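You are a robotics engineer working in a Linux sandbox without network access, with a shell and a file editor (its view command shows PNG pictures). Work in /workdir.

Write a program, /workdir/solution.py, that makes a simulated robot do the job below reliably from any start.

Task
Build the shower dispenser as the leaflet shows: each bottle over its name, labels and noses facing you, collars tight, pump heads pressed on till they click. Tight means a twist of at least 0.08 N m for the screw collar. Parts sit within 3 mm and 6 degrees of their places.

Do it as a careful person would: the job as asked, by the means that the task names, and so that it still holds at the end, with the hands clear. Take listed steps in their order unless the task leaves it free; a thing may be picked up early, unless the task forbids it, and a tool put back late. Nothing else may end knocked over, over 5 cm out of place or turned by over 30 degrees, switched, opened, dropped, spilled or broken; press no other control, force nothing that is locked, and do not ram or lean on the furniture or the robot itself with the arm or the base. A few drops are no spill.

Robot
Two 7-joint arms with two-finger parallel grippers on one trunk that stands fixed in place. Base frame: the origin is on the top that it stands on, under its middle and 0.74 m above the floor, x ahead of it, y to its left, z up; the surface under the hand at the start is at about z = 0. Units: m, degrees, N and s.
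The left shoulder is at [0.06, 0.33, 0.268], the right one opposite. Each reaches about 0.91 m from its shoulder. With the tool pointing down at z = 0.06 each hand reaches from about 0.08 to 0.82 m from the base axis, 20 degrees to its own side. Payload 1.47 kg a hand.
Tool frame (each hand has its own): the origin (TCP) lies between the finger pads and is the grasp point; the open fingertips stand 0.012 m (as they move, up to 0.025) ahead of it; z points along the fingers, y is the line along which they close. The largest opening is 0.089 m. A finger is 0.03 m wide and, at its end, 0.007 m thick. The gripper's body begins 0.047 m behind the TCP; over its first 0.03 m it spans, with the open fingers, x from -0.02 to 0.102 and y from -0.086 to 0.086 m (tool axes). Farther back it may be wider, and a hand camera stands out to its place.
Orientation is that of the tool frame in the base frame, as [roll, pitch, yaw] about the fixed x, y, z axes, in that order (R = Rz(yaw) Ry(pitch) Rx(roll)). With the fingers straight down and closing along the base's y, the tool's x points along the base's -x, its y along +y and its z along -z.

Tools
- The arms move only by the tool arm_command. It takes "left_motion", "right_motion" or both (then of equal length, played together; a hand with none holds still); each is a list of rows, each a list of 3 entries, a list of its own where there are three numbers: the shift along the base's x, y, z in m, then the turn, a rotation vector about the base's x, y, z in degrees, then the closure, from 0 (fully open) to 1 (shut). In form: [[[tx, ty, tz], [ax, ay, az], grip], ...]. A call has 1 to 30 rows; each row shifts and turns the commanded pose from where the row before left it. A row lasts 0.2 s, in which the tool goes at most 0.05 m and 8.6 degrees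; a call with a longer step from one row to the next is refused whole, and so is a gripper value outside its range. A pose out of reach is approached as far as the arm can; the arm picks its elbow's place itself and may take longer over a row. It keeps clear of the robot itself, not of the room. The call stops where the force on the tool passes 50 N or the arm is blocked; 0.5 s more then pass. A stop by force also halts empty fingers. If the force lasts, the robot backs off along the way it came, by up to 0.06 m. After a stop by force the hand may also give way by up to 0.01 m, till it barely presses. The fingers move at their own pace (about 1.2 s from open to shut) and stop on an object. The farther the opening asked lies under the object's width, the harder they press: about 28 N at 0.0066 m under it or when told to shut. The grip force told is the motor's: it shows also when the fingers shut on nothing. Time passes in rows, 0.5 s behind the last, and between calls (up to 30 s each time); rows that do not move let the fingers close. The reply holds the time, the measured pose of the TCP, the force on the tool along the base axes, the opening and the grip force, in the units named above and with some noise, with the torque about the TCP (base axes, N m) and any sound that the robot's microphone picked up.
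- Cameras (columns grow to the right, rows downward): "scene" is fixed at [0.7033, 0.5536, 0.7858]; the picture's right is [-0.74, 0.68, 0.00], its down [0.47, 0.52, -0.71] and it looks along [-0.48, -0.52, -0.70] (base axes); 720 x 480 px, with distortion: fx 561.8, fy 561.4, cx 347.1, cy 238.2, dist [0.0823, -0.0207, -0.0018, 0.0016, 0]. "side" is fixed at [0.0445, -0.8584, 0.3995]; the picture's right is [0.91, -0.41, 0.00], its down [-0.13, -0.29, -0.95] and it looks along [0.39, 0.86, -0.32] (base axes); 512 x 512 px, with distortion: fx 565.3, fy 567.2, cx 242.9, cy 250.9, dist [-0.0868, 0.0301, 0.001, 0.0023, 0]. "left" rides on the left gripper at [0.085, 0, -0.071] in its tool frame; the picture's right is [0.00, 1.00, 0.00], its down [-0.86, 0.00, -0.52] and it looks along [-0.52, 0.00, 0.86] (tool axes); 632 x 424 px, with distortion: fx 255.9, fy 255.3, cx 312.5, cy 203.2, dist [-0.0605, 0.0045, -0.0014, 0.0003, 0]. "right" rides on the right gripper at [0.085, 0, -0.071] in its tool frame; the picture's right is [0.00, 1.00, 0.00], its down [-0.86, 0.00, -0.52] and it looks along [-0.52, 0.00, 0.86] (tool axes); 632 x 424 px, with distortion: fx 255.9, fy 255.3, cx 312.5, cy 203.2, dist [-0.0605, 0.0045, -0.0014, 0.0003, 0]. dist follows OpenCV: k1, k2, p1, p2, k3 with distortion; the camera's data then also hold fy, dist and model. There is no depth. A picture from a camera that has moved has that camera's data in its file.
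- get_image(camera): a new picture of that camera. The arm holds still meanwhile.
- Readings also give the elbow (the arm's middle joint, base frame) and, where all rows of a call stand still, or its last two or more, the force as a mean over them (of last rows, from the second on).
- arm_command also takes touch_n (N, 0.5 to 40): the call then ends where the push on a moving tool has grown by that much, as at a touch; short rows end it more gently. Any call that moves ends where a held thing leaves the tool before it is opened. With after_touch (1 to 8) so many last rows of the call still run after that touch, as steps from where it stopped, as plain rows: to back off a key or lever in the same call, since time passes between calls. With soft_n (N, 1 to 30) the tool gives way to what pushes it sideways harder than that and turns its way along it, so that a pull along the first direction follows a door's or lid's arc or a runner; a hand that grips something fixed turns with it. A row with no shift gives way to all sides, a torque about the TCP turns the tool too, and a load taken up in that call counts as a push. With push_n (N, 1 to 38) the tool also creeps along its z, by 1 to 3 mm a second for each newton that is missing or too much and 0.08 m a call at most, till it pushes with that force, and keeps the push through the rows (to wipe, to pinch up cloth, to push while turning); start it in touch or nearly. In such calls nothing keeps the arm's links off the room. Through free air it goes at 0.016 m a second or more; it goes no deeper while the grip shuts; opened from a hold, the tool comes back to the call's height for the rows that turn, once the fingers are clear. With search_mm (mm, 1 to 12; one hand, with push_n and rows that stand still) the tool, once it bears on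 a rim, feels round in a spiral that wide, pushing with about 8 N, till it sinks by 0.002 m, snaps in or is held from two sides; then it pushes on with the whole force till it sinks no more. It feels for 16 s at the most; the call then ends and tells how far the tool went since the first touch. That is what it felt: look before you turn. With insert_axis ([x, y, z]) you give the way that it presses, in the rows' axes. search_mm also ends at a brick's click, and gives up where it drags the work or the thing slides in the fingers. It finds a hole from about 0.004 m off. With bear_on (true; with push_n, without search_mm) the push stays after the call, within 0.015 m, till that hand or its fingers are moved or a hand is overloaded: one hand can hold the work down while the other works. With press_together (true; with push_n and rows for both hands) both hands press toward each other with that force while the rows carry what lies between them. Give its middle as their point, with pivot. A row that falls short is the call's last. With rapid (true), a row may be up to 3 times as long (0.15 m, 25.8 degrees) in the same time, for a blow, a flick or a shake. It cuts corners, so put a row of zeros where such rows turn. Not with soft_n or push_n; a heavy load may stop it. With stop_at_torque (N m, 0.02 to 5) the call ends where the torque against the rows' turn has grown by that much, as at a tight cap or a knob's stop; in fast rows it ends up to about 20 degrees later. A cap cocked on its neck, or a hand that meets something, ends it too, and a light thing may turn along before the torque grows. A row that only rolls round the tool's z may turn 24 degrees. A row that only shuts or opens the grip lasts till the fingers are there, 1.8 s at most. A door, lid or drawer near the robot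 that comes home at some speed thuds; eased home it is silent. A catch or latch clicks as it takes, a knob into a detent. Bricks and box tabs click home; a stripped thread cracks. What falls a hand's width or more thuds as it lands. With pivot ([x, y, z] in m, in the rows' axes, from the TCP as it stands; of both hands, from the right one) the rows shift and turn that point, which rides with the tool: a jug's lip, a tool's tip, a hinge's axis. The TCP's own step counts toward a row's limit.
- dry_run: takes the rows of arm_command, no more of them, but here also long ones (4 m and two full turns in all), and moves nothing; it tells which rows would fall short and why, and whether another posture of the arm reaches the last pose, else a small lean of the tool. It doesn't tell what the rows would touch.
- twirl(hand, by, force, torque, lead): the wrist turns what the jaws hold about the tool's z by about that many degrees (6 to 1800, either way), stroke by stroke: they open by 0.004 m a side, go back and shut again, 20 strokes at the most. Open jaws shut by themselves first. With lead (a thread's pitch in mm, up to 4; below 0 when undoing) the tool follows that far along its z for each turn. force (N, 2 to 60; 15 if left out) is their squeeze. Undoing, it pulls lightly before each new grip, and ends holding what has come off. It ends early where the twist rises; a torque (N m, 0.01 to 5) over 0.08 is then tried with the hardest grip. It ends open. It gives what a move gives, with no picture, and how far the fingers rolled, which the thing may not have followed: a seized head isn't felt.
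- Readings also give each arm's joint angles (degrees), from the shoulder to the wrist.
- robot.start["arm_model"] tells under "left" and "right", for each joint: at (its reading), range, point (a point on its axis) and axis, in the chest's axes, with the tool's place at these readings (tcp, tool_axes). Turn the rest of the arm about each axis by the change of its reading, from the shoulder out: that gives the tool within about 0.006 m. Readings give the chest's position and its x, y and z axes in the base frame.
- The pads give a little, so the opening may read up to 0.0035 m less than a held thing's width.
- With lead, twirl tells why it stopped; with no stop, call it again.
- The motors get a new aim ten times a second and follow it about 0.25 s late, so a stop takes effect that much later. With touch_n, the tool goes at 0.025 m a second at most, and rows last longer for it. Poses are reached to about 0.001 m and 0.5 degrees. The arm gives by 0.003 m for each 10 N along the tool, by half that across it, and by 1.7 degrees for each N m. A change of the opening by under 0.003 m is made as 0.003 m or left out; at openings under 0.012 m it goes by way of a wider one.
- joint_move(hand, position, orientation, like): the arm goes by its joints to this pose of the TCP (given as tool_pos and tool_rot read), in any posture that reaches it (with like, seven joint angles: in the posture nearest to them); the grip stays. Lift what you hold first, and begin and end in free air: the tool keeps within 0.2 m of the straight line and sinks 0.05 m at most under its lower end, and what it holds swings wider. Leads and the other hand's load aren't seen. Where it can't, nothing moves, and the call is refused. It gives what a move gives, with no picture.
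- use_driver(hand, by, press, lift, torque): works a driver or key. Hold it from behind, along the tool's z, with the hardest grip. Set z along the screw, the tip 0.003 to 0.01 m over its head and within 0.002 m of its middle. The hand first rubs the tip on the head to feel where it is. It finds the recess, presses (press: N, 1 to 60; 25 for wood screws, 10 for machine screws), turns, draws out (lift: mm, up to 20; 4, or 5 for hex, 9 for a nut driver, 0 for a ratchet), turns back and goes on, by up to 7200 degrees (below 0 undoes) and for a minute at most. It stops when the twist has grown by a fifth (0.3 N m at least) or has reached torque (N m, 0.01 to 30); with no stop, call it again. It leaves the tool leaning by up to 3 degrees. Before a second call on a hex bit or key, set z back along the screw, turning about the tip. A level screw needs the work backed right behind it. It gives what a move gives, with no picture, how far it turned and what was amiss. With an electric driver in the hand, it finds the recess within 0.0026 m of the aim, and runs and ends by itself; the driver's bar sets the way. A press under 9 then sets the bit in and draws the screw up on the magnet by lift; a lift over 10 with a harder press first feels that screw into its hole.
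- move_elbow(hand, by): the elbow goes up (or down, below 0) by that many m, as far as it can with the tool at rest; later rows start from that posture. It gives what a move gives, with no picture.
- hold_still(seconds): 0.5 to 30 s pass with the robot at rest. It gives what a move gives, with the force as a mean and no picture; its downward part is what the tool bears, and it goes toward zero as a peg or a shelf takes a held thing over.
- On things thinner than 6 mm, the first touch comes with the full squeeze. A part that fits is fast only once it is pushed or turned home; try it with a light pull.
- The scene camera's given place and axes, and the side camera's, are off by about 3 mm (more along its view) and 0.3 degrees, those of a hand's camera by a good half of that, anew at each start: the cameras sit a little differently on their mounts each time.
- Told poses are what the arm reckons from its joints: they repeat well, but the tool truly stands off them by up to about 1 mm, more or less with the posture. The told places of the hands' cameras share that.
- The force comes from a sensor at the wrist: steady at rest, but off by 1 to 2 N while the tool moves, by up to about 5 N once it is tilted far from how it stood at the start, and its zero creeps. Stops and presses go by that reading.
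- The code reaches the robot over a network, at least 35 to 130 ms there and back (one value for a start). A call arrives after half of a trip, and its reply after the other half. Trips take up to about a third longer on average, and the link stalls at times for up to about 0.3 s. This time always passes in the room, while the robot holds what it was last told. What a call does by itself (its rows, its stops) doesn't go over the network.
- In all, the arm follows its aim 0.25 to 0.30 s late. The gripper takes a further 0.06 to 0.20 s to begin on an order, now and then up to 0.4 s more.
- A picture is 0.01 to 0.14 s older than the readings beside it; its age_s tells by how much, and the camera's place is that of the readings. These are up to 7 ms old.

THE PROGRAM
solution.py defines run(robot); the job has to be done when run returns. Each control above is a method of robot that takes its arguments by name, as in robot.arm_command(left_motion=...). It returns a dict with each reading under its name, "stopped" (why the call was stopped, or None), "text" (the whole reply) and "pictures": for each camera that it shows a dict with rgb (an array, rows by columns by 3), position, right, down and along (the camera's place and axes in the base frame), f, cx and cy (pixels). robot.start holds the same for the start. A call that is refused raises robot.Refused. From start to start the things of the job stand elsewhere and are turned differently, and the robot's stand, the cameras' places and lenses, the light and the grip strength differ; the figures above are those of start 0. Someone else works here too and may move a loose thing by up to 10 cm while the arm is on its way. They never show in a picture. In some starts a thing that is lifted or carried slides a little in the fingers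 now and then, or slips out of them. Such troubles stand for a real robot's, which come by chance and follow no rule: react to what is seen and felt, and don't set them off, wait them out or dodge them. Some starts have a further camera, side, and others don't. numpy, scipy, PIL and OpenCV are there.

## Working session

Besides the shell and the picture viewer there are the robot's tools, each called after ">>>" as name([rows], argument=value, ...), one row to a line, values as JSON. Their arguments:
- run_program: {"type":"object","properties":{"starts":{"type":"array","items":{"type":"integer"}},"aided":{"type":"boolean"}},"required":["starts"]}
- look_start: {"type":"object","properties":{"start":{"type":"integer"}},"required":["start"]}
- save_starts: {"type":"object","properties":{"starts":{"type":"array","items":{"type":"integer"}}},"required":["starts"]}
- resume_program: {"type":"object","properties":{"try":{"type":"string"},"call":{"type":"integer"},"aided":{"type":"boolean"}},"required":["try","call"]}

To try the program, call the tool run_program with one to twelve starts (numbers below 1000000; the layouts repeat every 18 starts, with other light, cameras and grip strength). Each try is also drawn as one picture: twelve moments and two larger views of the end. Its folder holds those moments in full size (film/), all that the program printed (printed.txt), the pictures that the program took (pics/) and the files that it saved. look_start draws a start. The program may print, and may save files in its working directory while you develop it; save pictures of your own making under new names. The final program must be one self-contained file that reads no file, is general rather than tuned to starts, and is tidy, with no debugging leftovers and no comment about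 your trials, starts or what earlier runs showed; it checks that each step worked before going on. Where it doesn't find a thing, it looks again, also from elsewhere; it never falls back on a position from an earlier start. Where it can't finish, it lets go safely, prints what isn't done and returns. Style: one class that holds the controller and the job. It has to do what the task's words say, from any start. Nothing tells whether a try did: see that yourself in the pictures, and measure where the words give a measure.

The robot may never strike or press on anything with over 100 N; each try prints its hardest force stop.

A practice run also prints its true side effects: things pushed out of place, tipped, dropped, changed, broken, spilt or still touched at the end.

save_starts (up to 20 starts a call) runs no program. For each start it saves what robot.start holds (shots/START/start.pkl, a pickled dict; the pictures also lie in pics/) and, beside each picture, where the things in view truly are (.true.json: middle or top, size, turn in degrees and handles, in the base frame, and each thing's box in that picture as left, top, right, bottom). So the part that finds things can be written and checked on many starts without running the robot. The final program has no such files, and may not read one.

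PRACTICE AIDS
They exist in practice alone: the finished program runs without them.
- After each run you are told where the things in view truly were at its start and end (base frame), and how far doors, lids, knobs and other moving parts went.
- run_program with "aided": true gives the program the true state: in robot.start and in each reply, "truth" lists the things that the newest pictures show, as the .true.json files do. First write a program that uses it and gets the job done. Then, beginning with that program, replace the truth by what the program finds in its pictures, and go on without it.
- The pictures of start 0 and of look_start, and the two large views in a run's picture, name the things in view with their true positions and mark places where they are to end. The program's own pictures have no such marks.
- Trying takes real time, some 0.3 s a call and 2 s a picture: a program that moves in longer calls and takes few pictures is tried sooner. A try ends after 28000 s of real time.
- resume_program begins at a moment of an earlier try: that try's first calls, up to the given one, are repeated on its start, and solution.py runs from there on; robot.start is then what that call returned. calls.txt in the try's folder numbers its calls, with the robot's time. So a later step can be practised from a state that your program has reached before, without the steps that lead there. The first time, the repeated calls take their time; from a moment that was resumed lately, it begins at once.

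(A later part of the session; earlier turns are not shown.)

```bash
cd /workdir && cat src/g_job.py
```

```text
    # Handling

    def way_to_grip(self, part):
        """The best way to take up a part, if there is any: best so that it can be fitted at once."""
        options, best = [], None
        for grip in GRIPS[part.kind] + pinches(part):
            tool = part.pose @ grip.frame
            tilt = angle(tool[:3, 2], -Z)
            gaze = angle((tool @ turn(Y, -CAMERA_SLANT))[:3, 2], -Z)
            cost = grip.cost + tilt / 25 + max(gaze - 40, 0) / 12 + 3 * abs(tool[2, 1]) + CHANCE.uniform(0, 2 * part.failures)
            options += [(cost + 3 * rank + 5 * (not final), hand, grip, final) for final in {False, grip.final and part.sure}
                        for rank, hand in enumerate(self.hands_for(middle_of(part))) if tilt < (62 if grip.rest is None else 70)]
        for cost, hand, grip, final in sorted(options, key=lambda option: option[0]):
            if best and best.cost <= cost:
                break
            way, offset = self.approach(hand, part, grip, self.without(part)), inverse(grip.frame)
            if way and not (best and best.cost <= cost + way.cost):
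                way.cost, way.final = cost + way.cost, final
                if self.seating(hand, part, offset) is not None if final else self.detour(hand, part, offset, grip.rest):
                    best = way
        return best

    def detour(self, hand, part, offset, rest):
        """The move that gets a badly held part ready for a better grip, if there is any."""
        if self.free_place(hand, part, offset, rest) is not None:
            return self.set_down
        if rest is None and part.kind in ("pump", "collar", "head") and self.meeting(hand, part, offset):
            return self.hand_over
        return None

    def approach(self, hand, part, grip, others):
        """How wide the jaws can open on their way to a grip, and how tight that gets; None if too tight."""
        tool = part.pose @ grip.frame
        shut = new_hand(tool, grip.width + 0.002)
        skin = carry(tool, shut.shape.skin)
        if skin[:, 2].min() < 0.0005 or min(gap([part], skin).min(), gap([shut], carry(part.pose, part.shape.skin)).min()) < 0:
            return None
        closed = self.stance(hand, tool, grip.width, others)
        if closed < 0.002 or self.stance(hand, moved(tool, 0.012 * Z), grip.width, others) < 0.001:
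            return None

        def room_above(rise):
            return self.stance(hand, moved(tool @ shift(0, 0, -0.07), rise), grip.width + 0.02, others + [part])

        open_above = room_above(0.14 * Z) > 0.02
        if room_above(0) < 0.004 or not (open_above or any(room_above(0.04 * way) > 0.02 for way in ways_up(tool))):
            return None
        for spare in (0.024, 0.016, 0.01, 0.006):
            poses = [new_hand(tool @ shift(0, 0, -back), grip.width + spare) for back in (0, 0.015, 0.03, 0.05)]
            room = min(closed, clearance(poses, others))
            if room > 0.002 and min(gap([part], carry(pose.pose, pose.shape.skin)).min() for pose in poses) > 0.001:
                return Record(hand=hand, grip=grip, opening=grip.width + spare,
                              cost=max(0.006 - room, 0) / 0.003 + (0.024 - spare) / 0.012 + 4 * (not open_above))
        return None

    def take(self, part, way):
        """Grips a part where it lies and lifts it clear."""
        hand = way.hand
        part.failures += 1
        self.park(partner(hand))
        self.jaws(hand, way.opening)
        self.travel(hand, part.pose @ way.grip.frame @ shift(0, 0, -0.07))
        view = self.picture(hand)
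        if part.failures < 3 and in_sight(part, view, self.without(part)) > 0.5:
            self.check(part, [view], spread(0.7, 0.7, 0.3, 0.1, 0.1, 1), (4, 3, 2, 2), 0.45 * part.quality)
        self.close_on(hand, part, way)
        self.loads[hand].origin = part.pose
        self.glide(hand, moved(self.tool(hand), lift_of(part) * Z), 0.01)
        part.failures -= 1

    def close_on(self, hand, part, way):
        goal = part.pose @ way.grip.frame
        self.glide(hand, goal @ shift(0, 0, -0.06))
        self.lower(hand, goal)
        bumped = not alike(self.tool(hand), goal, 0.003, 5)
        if bumped:
            self.barred.append((hand, goal))
        else:
            self.jaws(hand, 0)
        if bumped or not (way.grip.width - 0.005 if way.final else 0.01) < self.opening(hand) < way.grip.width + 0.003:
            self.jaws(hand, way.opening)
            self.glide(hand, goal @ shift(0, 0, -0.07), 0.01)
            raise RuntimeError(f"the {hand} hand didn't get hold of a {part.kind}")
        offset = inverse(self.tool(hand)) @ part.pose
        offset[1, 3] -= (offset @ way.grip.contact)[1, 3]
        self.loads[hand] = Record(thing=part, offset=offset, final=way.final, grip=way.grip, origin=None)

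    def let_go(self, hand):
        """Opens the jaws and draws them off what they held."""
        load = self.loads.pop(hand)
        self.jaws(hand, load.grip.width + 0.01)
        self.glide(hand, self.tool(hand) @ shift(0, 0, -0.07 if load.thing.kind in BOTTLES else -0.045), 0.008)

    def free_spots(self, hand, others, radius, girth):
        """Spots on the bare table, well apart, for a thing of some greatest and least half width; the best first."""
        across = np.arange(self.sides[0] + 0.07 + radius, self.sides[1] - 0.07 - radius, 0.02)
        spots = np.stack(np.meshgrid(np.arange(0.18, 0.47, 0.02), across, 0.004), -1).reshape(-1, 3)
        room = gap(others, spots, 0.05 + radius) - girth
        reach = np.linalg.norm(spots - self.arms[hand].points[0] * (1, 1, 0), axis=1)
        merit = room - 0.15 * abs(reach - 0.3) - 0.3 * np.maximum(0.23 - spots[:, 0], 0)
        usable = (room > 0.012) & (reach < 0.7) & ((spots[:, 0] < 0.39) | (abs(spots[:, 1]) < 0.25))
        while usable.any():
            spot = spots[usable][np.argmax(merit[usable])]
            usable &= np.linalg.norm(spots - spot, axis=1) > 0.043
            yield spot * (1, 1, 0)

    def free_place(self, hand, part, offset, rest):
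        """A pose on the bare table in which a hand can put a part down: upright, if no other rest is given."""
        others, rest = self.without(part), np.eye(4) if rest is None else rest
        margin = 0 if hand in self.loads else 0.003
        lack = 0.0015 - clearance([new_hand(rest @ inverse(offset), 0.024)], [])
        if part.kind == "pump" or lack > 0.006 - 2 * margin:
            return None
        radius = np.linalg.norm(carry(rest, part.shape.corners)[:, :2], axis=1).max()
        spots = self.free_spots(hand, others, radius, 0.02 if part.kind == "bar" else radius)
        for spot, yaw in itertools.product(spots, range(0, 360, 20)):
            pose = shift(spot + max(lack, 0) * Z) @ turn(Z, yaw) @ rest
            tool = pose @ inverse(offset)
            wrist = carry(tool, -0.25 * Z) - self.arms[hand].points[0]
            if np.linalg.norm(wrist) < 0.26 + margin or gap(others, carry(pose, part.shape.skin)).min() < 0.01:
                continue
            if self.stance(hand, tool, 0.06, others) > 0.001 and all(
                    self.stance(hand, above, 0.089, others) > 0.014 + margin
                    for above in (tool @ shift(0, 0, -0.07), moved(tool, 0.025 * Z), moved(tool, 0.15 * Z))):
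                return pose
        return None

    def set_down(self, hand):
        """Puts what a hand holds on a free place of the table, or else back where it came from."""
        load = self.loads[hand]
        part, place = load.thing, self.free_place(hand, load.thing, load.offset, load.grip.rest)
        if place is None:
            place, part.failures = load.origin, part.failures + 1
        if place is None:
            raise RuntimeError(f"there is no room to set the {part.kind} down")
        self.travel(hand, moved(place, (lift_of(part) + 0.028) * Z) @ inverse(load.offset))
        self.check_load(hand, [self.picture(hand)])
        goal = place @ inverse(load.offset)
        if not self.lower(hand, moved(goal, (lift_of(part) + 0.013) * Z), 4):
            self.lower(hand, moved(goal, -0.006 * Z), 4)
        if self.tool(hand)[2, 3] > goal[2, 3] + 0.012:
            self.barred.append((hand, goal))
            self.glide(hand, moved(goal, (lift_of(part) + 0.04) * Z), 0.008)
            raise RuntimeError(f"something is in the way of the {part.kind}")
        self.let_go(hand)

    def meeting(self, giver, part, offset):
        """Where and how the other hand can take a part over so as to fit it."""
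        taker, others = partner(giver), self.without(part)
        for grip in sorted((grip for grip in GRIPS[part.kind] if grip.final), key=lambda g: g.cost + 9 * g.frame[2, 2]):
            hands = new_hand(inverse(offset), 0.04), new_hand(grip.frame, grip.width + 0.016)
            if gap(hands[:1], carry(hands[1].pose, hands[1].shape.skin)).min() < 0.0025 or (
                    self.seating(taker, part, inverse(grip.frame)) is None):
                continue
            across = along((0, 0, 0), Y if giver == "right" else -Y) @ inverse(
                along((0, 0, 0), hands[0].pose[:3, 2] - hands[1].pose[:3, 2]))
            for place, roll in itertools.product(MEETING_PLACES, range(0, 360, 30)):
                pose = shift(place) @ turn(Y, roll) @ across
                tools = pose @ inverse(offset), pose @ grip.frame
                if max(tool[2, 2] for tool in tools) < 0.2 and all(
                        self.stance(hand, tool @ shift(0, 0, -back), 0.05, others) > 0.022
                        for hand, tool in zip((giver, taker), tools) for back in (0, 0.07)) and self.stance(
                        taker, tools[1] @ shift(0, 0, -0.09), 0.05, self.body(giver, tools[0])) > 0.027:
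                    return Record(pose=pose, grip=grip, opening=grip.width + 0.016, final=True)
        return None

    def hand_over(self, giver):
        """Passes a part to the other hand, which takes it the right way up."""
        taker, load = partner(giver), self.loads[giver]
        part = load.thing
        self.check_load(giver, [self.picture(giver)])
        way = self.meeting(giver, part, load.offset)
        if way is None:
            raise RuntimeError(f"the hands can't pass the {part.kind} over")
        self.travel(giver, way.pose @ inverse(load.offset))
        self.jaws(taker, way.opening)
        self.travel(taker, part.pose @ way.grip.frame @ shift(0, 0, -0.09))
        self.glide(taker, part.pose @ way.grip.frame @ shift(0, 0, -0.06))
        self.check_load(giver, [self.picture(hand) for hand in HANDS])
        self.close_on(taker, part, way)
        self.let_go(giver)
        self.park(giver)

    def pick_up(self, kinds):
        """Takes up one of the loose parts of some kinds, first those that stand and lie near."""
        loose = [thing for thing in self.things if thing.kind in kinds and thing.slot is None]
        for part in sorted(loose, key=lambda thing: 9 * thing.failures - (thing.pose[2, 2] > 0.9)
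                           + np.linalg.norm(middle_of(thing) - middle_of(self.holder))):
            self.study(part)
            way = self.way_to_grip(part)
            if way:
                return self.take(part, way)
            part.failures += 1
        raise RuntimeError(f"there is no {'way to grip a' if loose else 'loose'} {' or '.join(kinds)}")

    def fetch(self, kinds):
        """Gets a part of some kinds into a hand that can fit it; returns that hand."""
        for _ in range(8):
            hand, load = next(iter(self.loads.items()), (None, None))
            if hand is None:
                self.pick_up(kinds)
            elif load.final and self.seating(hand, load.thing, load.offset) is not None:
                return hand
            else:
                (self.detour(hand, load.thing, load.offset, load.grip.rest) or self.set_down)(hand)
        raise RuntimeError(f"no hand gets a good grip on a {' or '.join(kinds)}")

    # The job

    def seated(self, kind, slot):
        return next((thing for thing in self.things if thing.kind == kind and thing.slot == slot), None)

    def slot_for(self, kind):
        if kind in BOTTLES:
            return BOTTLES.index(kind)
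        return 1 if kind == "bar" else next(slot for slot in range(3) if self.seated(kind, slot) is None)

    def support(self, kind, slot):
        """The thing that a part is centred on."""
        return self.seated({"pump": BOTTLES[slot], "collar": "pump", "head": "pump"}.get(kind), slot) or self.holder

    def seat(self, kind, slot):
        """The pose in which a part comes to rest."""
        pose, support = self.holder.pose @ shift(POCKETS[slot] * MM, 0, SEATS[kind]), self.support(kind, slot)
        if support is not self.holder:
            pose[:2, 3] = carry(support.pose, (SEATS[kind] - support.pose[2, 3]) * Z)[:2]
        return pose

    def seating(self, hand, part, offset):
        """How a hand has to turn a part about its axis to fit it; None if it can't."""
        seat, others = self.seat(part.kind, self.slot_for(part.kind)), self.without(part)
        turns = [turn(Z, yaw) for yaw in range(0, 360, {0: 15, 2: 180}.get(part.shape.symmetry, 360))]
        width = GRIPS[part.kind][0].width + 0.01
        for spin in sorted(turns, key=lambda spin: (seat @ spin @ inverse(offset))[0, 0]):
            tool = seat @ spin @ inverse(offset)
            hover = moved(tool, ENTRIES[part.kind][0] * Z)
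            if tool[2, 2] < -0.7 and all(self.stance(hand, pose, width, others) > least for pose, least in (
                    (tool, 0.001), (hover, 0.004), (moved(hover @ shift(0, 0, -0.05), 0.05 * Z), 0.019))):
                return spin
        return None

    def place_holder(self):
        """Slides the holder round on the table till it has room and its names face the robot."""
        for hand in list(self.loads):
            self.set_down(hand)
        self.make_room(slide_path(self.holder, self.without(self.holder))[-1])
        for _ in range(7):
            path = slide_path(self.holder, self.without(self.holder))
            if alike(self.holder.pose, path[-1], 0.04, 2):
                return self.make_room(self.holder.pose)
            self.slide_holder(path)
        raise RuntimeError("the holder doesn't face the robot")

    def holder_grip(self, path):
        """The hand and the grip across the middle pocket that get farthest along a path, and how far."""
        best, others = None, self.without(self.holder)
        for hand, yaw in itertools.product(self.hands_for(middle_of(self.holder)), (90, 270)):
            frame, count = shift(0, 0, 0.033) @ down(yaw), 0
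            joints = posture(self.arms[hand], self.holder.pose @ frame)
            for pose in [self.holder.pose] + path if joints is not None else ():
                joints = posture(self.arms[hand], pose @ frame, joints)
                if joints is None or self.forearm_room(hand, joints, others) < 0.005 or clearance(
                        [new_hand(moved(pose @ frame, rise * Z), 0.089) for rise in (0, 0.04)], others) < 0.008:
                    break
                count += 1
            if count > 1 and (best is None or count - 1 > best[2]):
                best = hand, frame, count - 1
        if best is None:
            raise RuntimeError("there is no way to grip the holder")
        return best

    def slide_holder(self, path):
        """Slides the holder, which is too heavy to lift, along a path as far as one grip goes."""
        holder = self.holder
        hand, frame, count = self.holder_grip(path)
        self.park(partner(hand))
        self.travel(hand, moved(holder.pose @ frame, 0.14 * Z))
        self.jaws(hand, 0.089)
        self.check(holder, [self.picture(hand)], spread(2, 2, 0.05, 0.02, 0.02, 1), least=0.3)
        try:
            self.grip_holder(hand, holder.pose @ frame)
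            for goals in (path[:count], path[count - 1:count], path[count - 1:count]):
                self.drag_holder(hand, goals)
                if count < len(path) or not self.measure(holder, [self.picture(hand)], spread(8, 3, 0.05, 0.02, 0.02, 6),
                                                         (30, 22, 16, 12, 9, 6, 4, 3, 2), 0.25):
                    break
                if np.linalg.norm(change(holder.pose, goals[-1])[1]) < 0.7:
                    break
        finally:
            self.jaws(hand, 0.089)
            self.glide(hand, moved(self.tool(hand), 0.13 * Z), 0.01)
        self.check(holder, self.circle(holder, [hand]), LEVEL, (16, 12, 9, 6, 4, 3, 2), 0.25)

    def grip_holder(self, hand, goal):
        """Grips the holder and takes a part of its weight, so that it slides easily."""
        self.glide(hand, moved(goal, 0.13 * Z))
        if self.lower(hand, goal):
            raise RuntimeError("the fingers don't enter the holder's pockets")
        rest = self.push(hand)
        self.jaws(hand, 0)
        if abs(self.opening(hand) - 0.083) > 0.004:
            raise RuntimeError("the fingers didn't get hold of the holder")
        for _ in range(6):
            if self.push(hand) > rest - 6:
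                self.follow(hand, [(0.0015 * Z, np.zeros(3))])

    def drag_holder(self, hand, goals):
        grip, steps = inverse(self.holder.pose) @ self.tool(hand), []
        for start, end in itertools.pairwise([self.holder.pose] + goals):
            offset, spin = change(start, end)
            steps += [(offset * (1, 1, 0) / 3, spin * Z / 3)] * 3
        try:
            self.follow(hand, steps)
        finally:
            self.holder.pose = upright(self.tool(hand) @ inverse(grip))
            self.holder.pose[2, 3] = 0

    def make_room(self, place):
        """Moves those small parts away that the holder would shut in, once it stands filled at a place."""
        filled = [new_thing("holder", place), new_thing("bar", place @ shift(0, 0, SEATS["bar"]))] + [
            new_thing(kind, place @ shift(x, 0, SEATS[kind])) for x in POCKETS * MM for kind in ("green", "collar", "head")]

        def shut_in(part, tightness):
            others = self.without(part, self.holder) + filled
            ways = (self.approach(hand, part, grip, others) for grip in GRIPS[part.kind] + pinches(part)
                    for hand in HANDS if (part.pose @ grip.frame)[2, 2] < -0.47)
            return not any(way and way.cost < tightness for way in ways)

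        for part in [thing for thing in self.things if thing.kind in ("collar", "head") and thing.failures < 2]:
            if shut_in(part, 0.1):
                self.study(part)
                way = shut_in(part, 1.2) and self.way_to_grip(part)
                if way:
                    self.take(part, way)
                    self.set_down(way.hand)

    def insert(self, hand):
        """Lowers the held part into its place, aiming by the hand's camera and then by feel."""
        load = self.loads[hand]
        part, entries, slot = load.thing, ENTRIES[load.thing.kind], self.slot_for(load.thing.kind)
        spin, support = self.seating(hand, part, load.offset), self.support(part.kind, slot)
        near = spread(1, 1, 0.1, 0.05, 0.05, 0.3)
        prior = near * (1, 0.2, 1, 1, 1, 1) if support is self.holder else near

        def aim(height):
            return moved(self.seat(part.kind, slot) @ spin, height * Z) @ inverse(load.offset)

        self.park(partner(hand))
        if part.kind == "bar":
            self.travel(hand, moved(aim(entries[0] + 0.015), 0.05 * X * np.sign(0.33 - self.holder.pose[0, 3])))
            view = self.picture(hand)
            if in_sight(support, view, self.without(support)) > 0.25:
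                self.check(support, [view], near)
        self.travel(hand, aim(entries[0] + 0.015))
        for _ in range(3):
            for entry in entries:
                for _ in range(3):
                    views = [self.picture(hand)]
                    self.check_load(hand, views)
                    if not self.measure(support, views, prior) and part.kind != "bar":
                        self.check(self.holder, views, near / 2, least=0.12)
                    if alike(self.tool(hand), aim(entry), 0.002, 2):
                        break
                    self.glide(hand, moved(aim(entry), max(self.tool(hand)[2, 3] - aim(entry)[2, 3], 0) * Z), 0.005)
                    self.lower(hand, aim(entry))
                self.glide(hand, aim(entry))
                if entry != entries[-1] and self.lower(hand, aim(entries[-1]), 3):
                    break
            else:
                if (self.push_on if part.kind == "head" else self.feel_in)(hand, aim(0)):
                    sunk = part.pose[2, 3] - SEATS["head"] if part.kind == "head" else 0
                    self.let_go(hand)
                    part.slot, part.pose = slot, moved(self.seat(part.kind, slot) @ spin, sunk * Z)
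                    return
            self.glide(hand, moved(self.tool(hand), (SEATS[part.kind] + entries[0] - part.pose[2, 3]) * Z), 0.005)
        load.final = False
        raise RuntimeError(f"a {part.kind} doesn't go into its place")

    def feel_in(self, hand, goal):
        """Lowers the held part to its seat, feeling round for the way in if it catches; tells whether it got there.

        A collar only has to hang on the pump's stem, since the turning fingers centre it.
        """
        short = 0.016 if self.loads[hand].thing.kind == "collar" else 0.0025
        self.lower(hand, moved(goal, -0.004 * Z))
        if self.tool(hand)[2, 3] > goal[2, 3] + short:
            self.stay(hand, 5, push_n=9, search_mm=4, insert_axis=[0, 0, -1])
        return self.tool(hand)[2, 3] < goal[2, 3] + short

    def push_on(self, hand, goal):
        """Pushes the held head onto its stem, where that takes it deepest; tells whether it sticks."""
        head, depths = self.loads[hand].thing, []
        for offset in 0.0016 * np.array([0 * X, X, Y, -X, -Y]):
            self.glide(hand, moved(goal, offset + 0.006 * Z), 0.004)
            head.clicked = self.bear_down(hand, moved(goal, offset - 0.003 * Z), 5)
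            depths.append((goal[2, 3] - self.tool(hand)[2, 3], offset))
            if depths[-1][0] > -0.0014:
                break
            self.glide(hand, moved(self.tool(hand), 0.004 * Z))
        else:
            offset = max(depths, key=lambda depth: depth[0])[1]
            self.glide(hand, moved(goal, offset + 0.005 * Z), 0.004)
        head.clicked = head.clicked or self.bear_down(hand, moved(goal, offset - 0.0075 * Z), 33)
        self.check_load(hand, [self.picture(hand)])
        return head.clicked or head.pose[2, 3] < SEATS["head"] - 0.002

    def over(self, part, height, opening):
        """Takes the nearer hand, fingers down, over a seated part; returns the hand."""
        hands = sorted(HANDS, key=lambda hand: np.linalg.norm(change(self.tool(hand), part.pose)[0]))
        for hand, yaw in itertools.product(hands, (0, 20, -20, 180)):
            goal = shift(part.pose[:3, 3] + height * Z) @ down(yaw)
            if self.stance(hand, goal, opening, self.things) > 0.004:
                self.park(partner(hand))
                self.travel(hand, goal)
                self.jaws(hand, opening)
                return hand
        raise RuntimeError(f"no hand gets over a {part.kind}")

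    def tighten(self, collar):
        """Screws a collar down till the twist rises with the collar at the end of its thread."""
        hand, twisted = self.over(collar, 0.07, 0.048), False
        for _ in range(6):
            seat, views = self.seat("collar", collar.slot), [self.picture(hand)]
            self.check(collar, views, spread(1, 1, 2, 0.5, 0.5, 1), (9, 6, 4, 3, 2, 2),
                       guesses=[moved(seat, rise * MM * Z) for rise in (-9, -4.5, 0, 10)])
            self.measure(self.seated("pump", collar.slot), views, spread(0.7, 0.7, 0.1, 0.05, 0.05, 0.3))
            if twisted and collar.pose[2, 3] < COLLAR_TIGHT + 0.0025:
                return
            twisted = self.twirl(hand, collar, -240 if twisted else 1300)
        raise RuntimeError("a collar didn't come tight")

    def twirl(self, hand, collar, by):
        """Turns a collar about its pump; tells whether that ended because the twist rose."""
        seat, goal = self.seat("collar", collar.slot), self.tool(hand)
        goal[:3, 3] = *seat[:2, 3], min(collar.pose[2, 3], seat[2, 3]) + 0.006 + fingertip(0.032)
        by = min(by, 360 * (goal[2, 3] - fingertip(0.032) - COLLAR_TIGHT - 0.002) / PITCH)
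        try:
            self.glide(hand, moved(goal, 0.04 * Z))
            if self.lower(hand, goal):
                raise RuntimeError("the fingers don't get round a collar")
            self.call("twirl", hand, dict(hand=hand, by=float(by), force=15, torque=0.15, lead=float(np.sign(by) * PITCH / MM)))
            return by > 0 and "twist" in (self.now["stopped"] or "")
        finally:
            self.jaws(hand, 0.048)
            self.glide(hand, moved(self.tool(hand), (seat[2, 3] + 0.07 - self.tool(hand)[2, 3]) * Z), 0.008)

    def measure_head(self, head, hand):
        """Measures a head on its stem; returns how far its nose is turned from the holder's front."""
        self.check(head, [self.picture(hand)], spread(0.7, 0.7, 1.5, 0.5, 0.5, 8), (10, 7, 5, 3, 2, 2),
                   guesses=[head.pose @ turn(Z, yaw) for yaw in range(12, 360, 12)])
        return wrap(heading(head.pose[:3, 0]) - heading(self.holder.pose[:3, 0]))

    def aim_nose(self, head):
        """Turns a head on its stem till its nose faces the robot; returns the hand that is over it."""
        hand = self.over(head, 0.075, 0.04)
        for _ in range(3):
            error = self.measure_head(head, hand)
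            if abs(error) < 2.5:
                return hand
            goal = head.pose @ min((shift(0, 0, 0.01 + fingertip(0.024)) @ down(yaw) for yaw in (90, 270)),
                                   key=lambda frame: np.linalg.norm(change(self.tool(hand), head.pose @ frame)[1]))
            try:
                self.glide(hand, moved(goal, 0.035 * Z))
                if not self.lower(hand, goal):
                    self.jaws(hand, 0.022)
                    self.glide(hand, moved(self.tool(hand), spin=-error * Z))
                    head.pose = moved(head.pose, spin=-error * Z)
            finally:
                self.jaws(hand, 0.04)
                self.glide(hand, moved(self.tool(hand), 0.045 * Z), 0.008)
        raise RuntimeError("a nose doesn't face the robot")

    def press(self, head):
        """Presses a head on with the shut fingertips till it clicks."""
        hand = self.aim_nose(head)
        if head.clicked:
            return
        self.jaws(hand, 0)
        goal, height = self.tool(hand), 0.022 + fingertip(0)
        goal[:3, 3] = head.pose[:3, 3] + height * Z
        try:
            self.glide(hand, moved(goal, 0.015 * Z), 0.008)
            self.glide(hand, moved(goal, 0.005 * Z), 0.004)
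            head.clicked = self.bear_down(hand, moved(goal, -0.014 * Z), 42)
            head.pose[2, 3] = self.tool(hand)[2, 3] - height
        finally:
            self.glide(hand, moved(self.tool(hand), 0.04 * Z), 0.008)
        self.aim_nose(head)
        if not head.clicked and head.pose[2, 3] > HEAD_HOME + 0.0015:
            raise RuntimeError("a head didn't click")

    def do_step(self, kinds):
        """Fits one more part of some kinds."""
        part = next((thing for thing in self.things if thing.slot is not None and not thing.done), None)
        if part is None:
            hand = self.fetch(kinds)
            part = self.loads[hand].thing
            self.insert(hand)
            if part.kind not in ("collar", "head"):
                self.check(part, [self.picture(hand)], spread(0.5, 0.5, 0.1, 0.05, 0.05, 0.3), least=0.12)
        if part.kind == "collar":
            self.tighten(part)
        if part.kind == "head":
            self.press(part)
        part.done = True

    def steps_left(self):
        return STEPS[sum(thing.done for thing in self.things):]

    def run(self):
        failures = 0
        while self.steps_left() and failures < 8:
            try:
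                if failures or not self.surveys:
                    self.survey()
                if all(thing.slot is None for thing in self.things):
                    self.place_holder()
                self.do_step(self.steps_left()[0])
                failures, self.barred = 0, []
            except RuntimeError as trouble:
                print(f"Trouble: {trouble}.")
                failures += 1
        self.withdraw()
        left = ["bottle" if kinds is BOTTLES else kinds[0] for kinds in self.steps_left()]
        print(f"Not fitted: {', '.join(left)}." if left else "The dispenser is built.")

    def withdraw(self):
        """Puts down what the hands still hold and takes them clear."""
        for hand in HANDS:
            for move in [self.set_down] * (hand in self.loads) + [self.rise, self.park]:
                try:
                    move(hand)
                except RuntimeError as trouble:
                    print(f"Trouble: {trouble}.")


def run(robot):
    Dispenser(robot).run()
```

```bash
cd /workdir && cat src/e_motion.py src/f_see.py
```

```text
FACING = -90
PARKED = {"left": shift(0.19, 0.56, 0.36) @ down(240), "right": shift(0.19, -0.56, 0.36) @ down(-240)}
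HUBS = {"left": shift(0.35, 0.15, 0.4) @ down(130), "right": shift(0.35, -0.15, 0.4) @ down(-130)}
SURVEYS = (((0.36, -0.05, 90), (0.36, 0.18, 90), (0.45, 0.3, 180), (0.36, 0.17, 270), (0.36, 0.45, 270)),
           ((0.3, 0.02, 30), (0.48, 0.1, 130), (0.3, 0.12, 180), (0.5, 0.38, 220), (0.28, 0.42, 280)))
CAMERA_PLACE, CAMERA_SLANT, TABLE_TINT = np.array([0.085, 0, -0.071]), 31, np.array([1.13, 1.03, 0.84])
COUNTS = {"leaflet": 1, "holder": 1, "pump board": 1, "bottle board": 1, "pump": 3, "bar": 1,
          "green": 1, "brown": 1, "cream": 1, "collar": 3, "head": 3}
LEAST_QUALITY = {**dict.fromkeys(COUNTS, 0.21), **dict.fromkeys(("green", "brown", "collar", "head"), 0.27)}
SEATS = {**dict.fromkeys(BOTTLES, 0.014), "bar": 0.121, "pump": 0.149, "collar": 0.1405, "head": 0.18}
ENTRIES = {**dict.fromkeys(BOTTLES, (0.036,)), "bar": (0.042,), "pump": (0.135, 0.042), "collar": (0.054,),
           "head": (0.016,)}
MEETING_PLACES = ((0.33, 0, 0.3), (0.4, 0, 0.33), (0.3, 0, 0.38))
PITCH, COLLAR_TIGHT, HEAD_HOME = 0.003, 0.1315, 0.172
STEPS = [BOTTLES] * 3 + [("bar",)] + [("pump",)] * 3 + [("collar",)] * 3 + [("head",)] * 3


class Dispenser:
    """The controller and the job. A step that goes wrong raises RuntimeError and is tried anew."""

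    def __init__(self, robot):
        self.robot, self.now = robot, robot.start
        self.arms = {hand: arm_model(robot.start, hand) for hand in HANDS}
        self.closure = dict.fromkeys(HANDS, 0.0)
        self.loads = {}
        self.trims = {hand: np.eye(4) for hand in HANDS}
        self.tints = {hand: [] for hand in HANDS}
        self.things = [new_thing("column", shift(*arm.points[0, :2], 0)) for arm in self.arms.values()]
        self.things.append(new_thing("mast", shift(0.04, 0, 0)))
        self.parked = {hand: self.body(hand, PARKED[hand]) + [new_thing("berth", shift(*arm.points[0, :2], 0))]
                       for hand, arm in self.arms.items()}
        self.holder, self.calibrated, self.surveys, self.clicks = None, False, 0, 0
        self.decoys, self.barred, self.sides = [], [], []

    # Moving

    def tool(self, hand):
        frame = shift(self.now[f"{hand}_tool_pos"])
        frame[:3, :3] = Rotation.from_euler("xyz", self.now[f"{hand}_tool_rot"], degrees=True).as_matrix()
        return frame

    def joints(self, hand):
        return np.array(self.now[f"{hand}_joint angles"], float)

    def opening(self, hand):
        return self.now[f"{hand}_opening"]

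    def push(self, hand):
        return self.now[f"{hand}_force"][2]

    def without(self, *things):
        return [other for other in self.things if all(other is not thing for thing in things)]

    def call(self, control, hand, arguments):
        """Runs a control of the robot and keeps track of what the hands hold."""
        self.now = getattr(self.robot, control)(**arguments)
        self.clicks += any(sound in self.now["text"].partition("heard:")[2] for sound in ("snap", "click"))
        for holder, load in list(self.loads.items()):
            load.thing.pose = self.tool(holder) @ load.offset
            if self.opening(holder) < 0.004 or (holder == hand and "left the tool" in (self.now["stopped"] or "")):
                del self.loads[holder]
                self.things = self.without(load.thing)
                raise RuntimeError(f"the {load.thing.kind} slipped out of the {holder} hand")

    def rows(self, hand, steps, **options):
        motion = [[list(map(float, offset)), list(map(float, spin)), self.closure[hand]] for offset, spin in steps]
        self.call("arm_command", hand, {f"{hand}_motion": motion, **options})

    def stay(self, hand, count, **options):
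        self.rows(hand, [(np.zeros(3), np.zeros(3))] * count, **options)

    def jaws(self, hand, opening):
        self.closure[hand] = float(np.clip(1 - opening / 0.089, 0, 1))
        self.stay(hand, 1)

    def glide(self, hand, goal, step=0.02, **options):
        """Moves straight to a pose; with touch_n, tells whether a touch ended the move."""
        offset, spin = change(self.tool(hand), goal)
        count = int(np.ceil(max(np.linalg.norm(offset) / step, np.linalg.norm(spin) / 5, 1)))
        return self.follow(hand, [(offset / count, spin / count)] * count, **options)

    def follow(self, hand, steps, **options):
        for first in range(0, len(steps), 30):
            self.rows(hand, steps[first:first + 30], **options)
            if self.now["stopped"] and "touch_n" in options:
                return True
            if self.now["stopped"]:
                raise RuntimeError(f"the {hand} arm was stopped: {self.now['stopped']}")
        return False

    def lower(self, hand, goal, force=5):
        """Feels its way to a pose; tells whether something holds the tool up."""
        left = np.inf
        while True:
            touched = self.glide(hand, goal, 0.002, touch_n=force)
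            before, left = left, np.linalg.norm(change(self.tool(hand), goal)[0])
            if left < (0.006 if touched else 0.0015) or before - left < 0.0015:
                return touched

    def bear_down(self, hand, goal, most):
        """Presses straight down to a pose, a force or a click, though the arm gives; then eases off. Tells of a click."""
        start, rest, clicks, sent, still = self.tool(hand), self.push(hand), self.clicks, np.zeros(3), np.zeros(3)
        for _ in range(30):
            step = 0.7 * change(self.tool(hand), goal)[0] * (1, 1, 0) - 0.002 * Z
            self.rows(hand, [(step, still), (still, still), (still, still)])
            sent += step
            if self.clicks > clicks or self.now["stopped"] or self.push(hand) - rest > most or self.tool(hand)[2, 3] < goal[2, 3]:
                break
        if not self.now["stopped"]:
            self.follow(hand, [((change(start, self.tool(hand))[0] - sent) / 5, still)] * 5)
        return self.clicks > clicks

    def body(self, hand, tool=None):
        """An arm as it stands, or at a tool pose: hand, forearm and upper arm."""
        _, points, axes = forward(self.arms[hand], self.joints(hand) if tool is None else posture(self.arms[hand], tool))
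        return [new_hand(self.tool(hand) if tool is None else tool, self.opening(hand)), forearm(points, axes),
                new_thing("limb", along(points[1], points[3] - points[1]))]

    def obstacles(self, hand, *ignored):
        load = [self.loads[hand].thing] if hand in self.loads else []
        return self.without(*load, *ignored) + self.body(partner(hand))

    def room(self, hand, joints, tool=None, obstacles=None):
        """Clearance of an arm and its load in a posture."""
        frame, points, axes = forward(self.arms[hand], joints)
        frame = frame if tool is None else tool
        obstacles = self.obstacles(hand) if obstacles is None else obstacles
        movers = [new_hand(frame, self.opening(hand))]
        if hand in self.loads:
            movers.append(new_thing(self.loads[hand].thing.kind, frame @ self.loads[hand].offset))
        unseen = frame[2, 3] - 0.28 if not self.surveys else 1
        return min(unseen, clearance(movers, obstacles), self.forearm_room(hand, joints, obstacles))

    def forearm_room(self, hand, joints, obstacles):
        _, points, axes = forward(self.arms[hand], joints)
        return clearance([forearm(points, axes)],
                         [thing for thing in obstacles if thing.kind not in ("column", "mast")])

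    def stance(self, hand, tool, opening, obstacles):
        """Clearance of an empty hand at a pose; below zero where the arm can't get there."""
        joints, obstacles = posture(self.arms[hand], tool), obstacles + self.parked[partner(hand)]
        if joints is None or self.forearm_room(hand, joints, obstacles) < 0.005 or any(
                other == hand and alike(pose, tool, 0.03, 12) for other, pose in self.barred):
            return -1.0
        return clearance([new_hand(tool, opening)], obstacles)

    def shafts(self, hand, frame, start, obstacles):
        """Poses and postures in free air that lie above a pose: straight above it, else slantwise."""
        least = min(self.room(hand, start, frame, obstacles), 0.004) - 0.003
        for way in ways_up(frame):
            joints = start
            for rise in np.arange(0, 0.3, 0.02):
                above = moved(frame, rise * way)
                joints = posture(self.arms[hand], above, joints)
                room = -1 if joints is None else self.room(hand, joints, above, obstacles)
                if room < least:
                    break
                if room > 0.018 and round(rise / 0.02) % 2 == 0:
                    yield rise * np.linalg.norm(way) ** 3, above, joints
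            else:
                return

    def reach(self, hand, goal):
        """Takes the tool to a pose, by a roundabout way if there is no direct one; tells whether it got there."""
        return posture(self.arms[hand], goal) is not None and any(
            (via is None or self.route(hand, via)) and self.route(hand, goal) for via in (None, HUBS[hand], PARKED[hand]))

    def travel(self, hand, goal):
        if self.reach(hand, goal):
            return
        self.rise(hand)
        if not self.reach(hand, goal):
            self.barred.append((hand, goal))
            raise RuntimeError(f"the {hand} arm finds no free way")

    def route(self, hand, goal):
        """Takes the tool to a pose through free air, no higher than it has to; tells whether it got there."""
        joints, obstacles = posture(self.arms[hand], goal), self.obstacles(hand)
        starts = list(self.shafts(hand, self.tool(hand), self.joints(hand), obstacles))
        least = 0.012 if starts else min(self.room(hand, self.joints(hand)) - 0.006, 0.012)
        starts = starts or [(0, self.tool(hand), self.joints(hand))]
        ends = [] if joints is None else list(self.shafts(hand, goal, joints, obstacles))
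        for start, end in sorted(itertools.product(starts, ends), key=lambda pair: pair[0][0] + pair[1][0]):
            shares = np.linspace(0, 1, int(np.abs(end[2] - start[2]).max() / 5) + 3)[1:-1]
            if all(self.room(hand, start[2] + share * (end[2] - start[2]), None, obstacles) > min(
                    least + 0.1 * min(share, 1 - share), 0.028) for share in sorted(shares, key=lambda s: abs(s - 0.5))):
                if start[0]:
                    self.glide(hand, start[1])
                if self.swing(hand, *end[1:]):
                    if end[0]:
                        self.glide(hand, goal)
                    return alike(self.tool(hand), goal, 0.006, 4)
                break
        return False

    def swing(self, hand, goal, joints):
        """Moves by the joints; tells whether the robot would."""
        axes = goal[:3, :3]
        angles = [heading([axes[2, 2], axes[2, 1]]), heading([np.hypot(*axes[:2, 0]), -axes[2, 0]]), heading(axes[:, 0])]
        if np.hypot(*axes[:2, 0]) < 1e-4:
            angles[0], angles[2] = heading([axes[1, 1], -axes[1, 2]]), 0.0
        try:
            self.call("joint_move", hand, dict(hand=hand, position=goal[:3, 3].tolist(),
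                                               orientation=list(map(float, angles)), like=joints.tolist()))
        except self.robot.Refused:
            return False
        if self.now["stopped"]:
            raise RuntimeError(f"the {hand} arm was stopped: {self.now['stopped']}")
        return True

    def rise(self, hand):
        """Takes the tool into free air and then straight up, over all that stands on the table."""
        way = next(self.shafts(hand, self.tool(hand), self.joints(hand), self.obstacles(hand)), None)
        if way and way[0]:
            self.glide(hand, way[1], 0.01)
        lack = 0.33 - self.tool(hand)[2, 3]
        if lack > 0.005:
            self.glide(hand, moved(self.tool(hand), lack * Z), 0.015)

    def park(self, hand):
        if not alike(self.tool(hand), PARKED[hand], 0.02, 180):
            self.travel(hand, PARKED[hand])

    def hands_for(self, place):
        return sorted(HANDS, key=lambda hand: np.linalg.norm(place - self.arms[hand].points[0]))

    # Seeing

    def picture(self, hand):
        shot = self.robot.get_image(camera=hand)["pictures"][hand]
        told = shift(shot["position"])
        told[:3, :3] = Rotation.from_matrix(np.transpose([shot["right"], shot["down"], shot["along"]])).as_matrix()
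        camera = told @ self.trims[hand]
        view = Record(hand=hand, told=told, camera=camera, inward=inverse(camera), dist=np.array(shot["dist"], float),
                      focal=np.array([shot["f"], shot["fy"]]), centre=np.array([shot["cx"], shot["cy"]]),
                      image=cv2.GaussianBlur(shot["rgb"].astype(np.float32), (0, 0), 0.6),
                      arms=self.body(hand)[:1] + self.body(partner(hand)))
        tint = None if self.surveys else table_tint(view)
        self.tints[hand] += [] if tint is None else [tint]
        self.sort_colours(view)
        return view

    def sort_colours(self, view):
        balance = TABLE_TINT / np.median(self.tints[view.hand] or [TABLE_TINT], axis=0)
        view.maps = colour_maps(view.image * balance.astype(np.float32))

    def look_from(self, hand, poses):
        """Pictures from those of some tool poses that the arm can get to."""
        views = []
        self.park(partner(hand))
        if hand not in self.loads and self.opening(hand) < 0.08:
            self.rise(hand)
            self.jaws(hand, 0.089)
        for pose in poses:
            if self.reach(hand, pose):
                views.append(self.picture(hand))
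        return views

    def outlook(self, hand, part, azimuth, slant, nearest):
        """The nearest free tool pose with a clear view of a part from some direction, and its posture."""
        place, obstacles = carry(part.pose, part.shape.solids[0].middle), self.obstacles(hand)
        axes = down(azimuth, slant - CAMERA_SLANT)
        sight = (axes @ turn(Y, -CAMERA_SLANT))[:3, 2]
        if blocked(place - 0.3 * sight, place[None], [t for t in self.without(part) if t.slot is None or part is not self.holder])[0]:
            return None
        for distance in np.arange(nearest, 0.36, 0.03):
            pose = shift(place - distance * sight) @ axes @ shift(-CAMERA_PLACE)
            joints = posture(self.arms[hand], pose)
            if joints is not None and self.room(hand, joints, pose, obstacles) > 0.024:
                return Record(pose=pose, azimuth=azimuth, distance=distance, roll=joints[6])
        return None

    def circle(self, part, hands=None):
        """Close pictures of a part from three sides."""
        nearest = 0.16 + 0.6 * part.shape.radius
        for hand in hands or self.hands_for(middle_of(part)):
            self.park(partner(hand))
            options = [self.outlook(hand, part, azimuth, 36, nearest) for azimuth in range(0, 360, 30)]
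            triples = list(itertools.combinations(sorted(filter(None, options), key=lambda o: o.roll), 3))
            if triples:
                best = max(triples, key=lambda three: min(b.roll - a.roll for a, b in itertools.pairwise(three)) ** 0.3
                           / (0.1 + sum(o.distance for o in three)) / (1 + (three[2].roll - three[0].roll) / 700))
                backward = abs(best[2].roll - self.joints(hand)[6]) < abs(best[0].roll - self.joints(hand)[6])
                views = self.look_from(hand, [o.pose for o in best[::-1 if backward else 1]])
                if len(views) > 1:
                    return views
        part.failures += 1
        raise RuntimeError(f"no camera gets a close view of the {part.kind}")

    def survey(self):
        """Looks over the whole table and finds the things of the job."""
        views = []
        for hand in HANDS:
            self.rise(hand)
        for hand, side in zip(HANDS, (1, -1)):
            height = 0.36 + (0.1 if hand in self.loads else 0)
            views += self.look_from(hand, [shift(x, side * y, height) @ down(side * yaw)
                                           for x, y, yaw in SURVEYS[self.surveys % 2]])
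        self.park("right")
        for view in views:
            self.sort_colours(view)
        self.sides = self.sides or [table_side(views, side) for side in (-1, 1)]
        self.find_things(views)
        self.surveys += 1
        for kind in COUNTS:
            if self.missing(kind) and (self.surveys == 1 or kind in ("holder", "leaflet", "pump board")):
                raise RuntimeError(f"a {kind} wasn't found")
        if not self.calibrated:
            self.calibrate(views)

    def missing(self, kind):
        return COUNTS[kind] - sum(thing.kind == kind for thing in self.things)

    def confirm(self, thing, views):
        """Tells whether the views show a known thing at its place for sure; the empty holder's pockets are too alike."""
        again = try_pose(thing.kind, thing.pose, views_of(middle_of(thing), views, 8), self.without(thing))
        if thing is self.holder:
            return again.quality > 0.18 and any(part.slot is not None for part in self.things)
        there = again.quality > max(LEAST_QUALITY[thing.kind], 0.6 * thing.seen)
        if there and thing.slot is None:
            thing.pose = again.pose
        return there

    def find_things(self, views):
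        """Keeps the known things that the views still show, and searches for the others."""
        loose = [t for t in self.without(*(load.thing for load in self.loads.values())) if t.kind in COUNTS and not t.done]
        doubtful = [thing for thing in loose if not self.confirm(thing, views)]
        self.things = self.without(*doubtful)
        for kind in COUNTS:
            wanted = self.missing(kind)
            if wanted:
                obstacles = [thing for thing in doubtful if thing.kind == kind and kind in FLAT[1:]]
                for thing in (self.candidates(kind, views, wanted) + obstacles)[:wanted]:
                    self.adopt(thing)
            if kind == "bottle board" and not self.calibrated:
                flat = [thing for thing in self.things if thing.kind in FLAT[:3]]
                if flat:
                    fit(flat, views, self.things, [LEVEL] * len(flat), (4, 3, 2, 2), trims=self.trims)

    def candidates(self, kind, views, wanted):
        """Things of a kind that the views show, the likeliest first."""
        known = [thing for thing in self.things if kind != "holder" or thing.slot is None]
        found, guesses = [], stored_poses(kind, known)
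        if self.surveys and self.holder and kind in self.steps_left()[0]:
            guesses += [moved(self.seat(kind, self.slot_for(kind)), rise * Z) for rise in (0, 0.012, 0.026)]
        for pose in guesses:
            thing = try_pose(kind, pose, views_of(pose[:3, 3], views, 8), known + found)
            found += [thing] * bool(thing.quality > LEAST_QUALITY[kind])
        if len(found) < wanted:
            decoys = [middle_of(decoy) for decoy in self.decoys if decoy.kind == kind]
            for thing in search(kind, views, known + found, wanted - len(found) + len(decoys)):
                thing.quality *= 0.75 ** sum(np.linalg.norm(middle_of(thing) - place) < 0.025 for place in decoys)
                found += [thing] * bool(thing.quality > LEAST_QUALITY[kind])
        return sorted(found, key=lambda thing: -thing.quality)

    def adopt(self, thing):
        thing.seen = thing.quality
        if thing.kind == "holder":
            if self.holder:
                thing.pose = thing.pose @ turn(Z, 180 * (thing.pose[:3, 0] @ self.holder.pose[:3, 0] < 0))
                self.move(self.holder, thing.pose)
            self.holder = thing
        self.things.append(thing)

    def move(self, thing, pose):
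        """Notes a thing's new pose; what sits in the holder goes along with it."""
        for part in self.things if thing is self.holder else ():
            if part.slot is not None:
                part.pose = pose @ inverse(thing.pose) @ part.pose
        thing.pose = pose

    def calibrate(self, views):
        """Finds how the cameras sit on the hands, and which side of the holder bears the names."""
        for hand in HANDS:
            views = views + self.circle(self.holder, [hand])
        things = [thing for thing in self.things if thing.kind in FLAT[:3] + ("green", "brown", "bar")]
        fit(things, views, self.things, [LEVEL if thing.kind in FLAT else FREE for thing in things], (4, 3, 2, 2, 2),
            trims=self.trims)
        if not face_forward(self.holder, views, self.without(self.holder)):
            raise RuntimeError("the names on the holder can't be made out")
        self.calibrated = True

    def study(self, part):
        """Measures a loose part from close by, following it if it has been moved."""
        known = self.without(part)
        for _ in range(3):
            views, before = self.circle(part), middle_of(part)
            for view in views:
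                hide(view, known)
            place = carry(part.pose, part.shape.solids[0].middle)
            found = polish(best_near(part.kind, place, views, known, [part.pose]), views, known)
            if found.quality < LEAST_QUALITY[part.kind] + 0.05:
                found = max([found] + search(part.kind, views, known), key=lambda thing: thing.quality)
            if found.quality < LEAST_QUALITY[part.kind]:
                break
            part.pose, part.quality = found.pose, found.quality
            if np.linalg.norm(middle_of(part) - before) < 0.04:
                self.settle(part, views)
                if part.kind in BOTTLES and part.pose[2, 2] > 0.9:
                    part.sure = self.read_label(part, views)
                return
        self.things = known
        self.decoys.append(part)
        raise RuntimeError(f"a {part.kind} isn't where it seemed to be")

    def settle(self, part, views):
        """Sets a part plumb where the pictures allow that as well."""
        flip = turn(X, 180 * (part.pose[2, 2] < 0))
        pivot = shift(part.shape.middle * Z) @ flip
        plumb = new_thing(part.kind, upright(part.pose @ pivot) @ inverse(pivot))
        if angle(plumb.pose[:3, 2], part.pose[:3, 2]) < 0.12 / part.shape.radius:
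            quality = fit([plumb], views, self.without(part), [spread(5, 5, 5, 0.05, 0.05, 10)], (3, 2, 2))[0]
            if quality > 0.92 * part.quality:
                part.pose = plumb.pose

    def read_label(self, bottle, views):
        """Finds the labelled face of a standing bottle; tells whether that is sure."""
        hand, views, yaw = views[0].hand, list(views), heading(bottle.pose[:3, 0])
        options = [self.outlook(hand, bottle, yaw + side, 52, 0.19) or self.outlook(hand, bottle, yaw + side + 25, 48, 0.19)
                   or self.outlook(hand, bottle, yaw + side - 25, 48, 0.19) for side in SQUARE]
        for option in sorted(filter(None, options), key=lambda o: o.roll * -np.sign(self.joints(hand)[6])):
            if face_forward(bottle, views, self.without(bottle), 2.5):
                break
            views += self.look_from(hand, [option.pose])
        return face_forward(bottle, views, self.without(bottle))

    def measure(self, thing, views, prior, reaches=(6, 4, 3, 2, 2), least=0.17, guesses=()):
        """Measures a thing anew; tells whether the views show it about where it was, or near one of some guesses."""
        trials = [new_thing(thing.kind, pose) for pose in (thing.pose, *guesses)]
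        qualities = [fit([trial], views, self.without(thing), [prior], reaches)[0] for trial in trials]
        if max(qualities) >= least:
            self.move(thing, trials[np.argmax(qualities)].pose)
        return max(qualities) >= least

    def check(self, thing, views, prior, reaches=(6, 4, 3, 2, 2), least=0.17, guesses=()):
        if not self.measure(thing, views, prior, reaches, least, guesses):
            raise RuntimeError(f"the {thing.kind} isn't where it was")

    def check_load(self, hand, views):
        """Measures how a part sits in the fingers; it may have slid or turned in them."""
        load, tool, trials = self.loads[hand], self.tool(hand), []
        part, spin = load.thing, 6 if load.thing.kind == "head" else 0.5
        fall = tool @ shift((load.offset @ load.grip.contact)[:3, 3]) @ turn(Y, heading(-tool[2, (2, 0)]) / 2)
        held, slid, loose = (spread(across, 0.35, along, 0.6, tip, spin)
                             for across, along, tip in ((0.6, 0.6, 1.5), (0.8, 4, 6), (3, 4, 12)))
        guesses = [(held, 0, 0, 1.15), (loose, 0.003, 0, 0.85)] + [(slid, by * MM, 0, 1) for by in (-5, 0, 5, 11)]
        if part.kind == "head":
            guesses += [(slid, 0, sign * yaw, 0.95) for yaw in (12, 25, 40) for sign in (1, -1)]
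        for prior, slide, yaw, trust in guesses:
            thing = new_thing(part.kind, moved(part.pose, slide * fall[:3, 2]) @ turn(Z, yaw))
            reaches = (5, 4, 3, 2, 2) if prior is held else (10, 7, 5, 3, 2, 2)
            trials.append((trust * fit([thing], views, self.without(part), [prior], reaches, fall)[0], thing.pose))
        quality, part.pose = max(trials, key=lambda trial: trial[0])
        load.offset = inverse(tool) @ part.pose
        return quality
```

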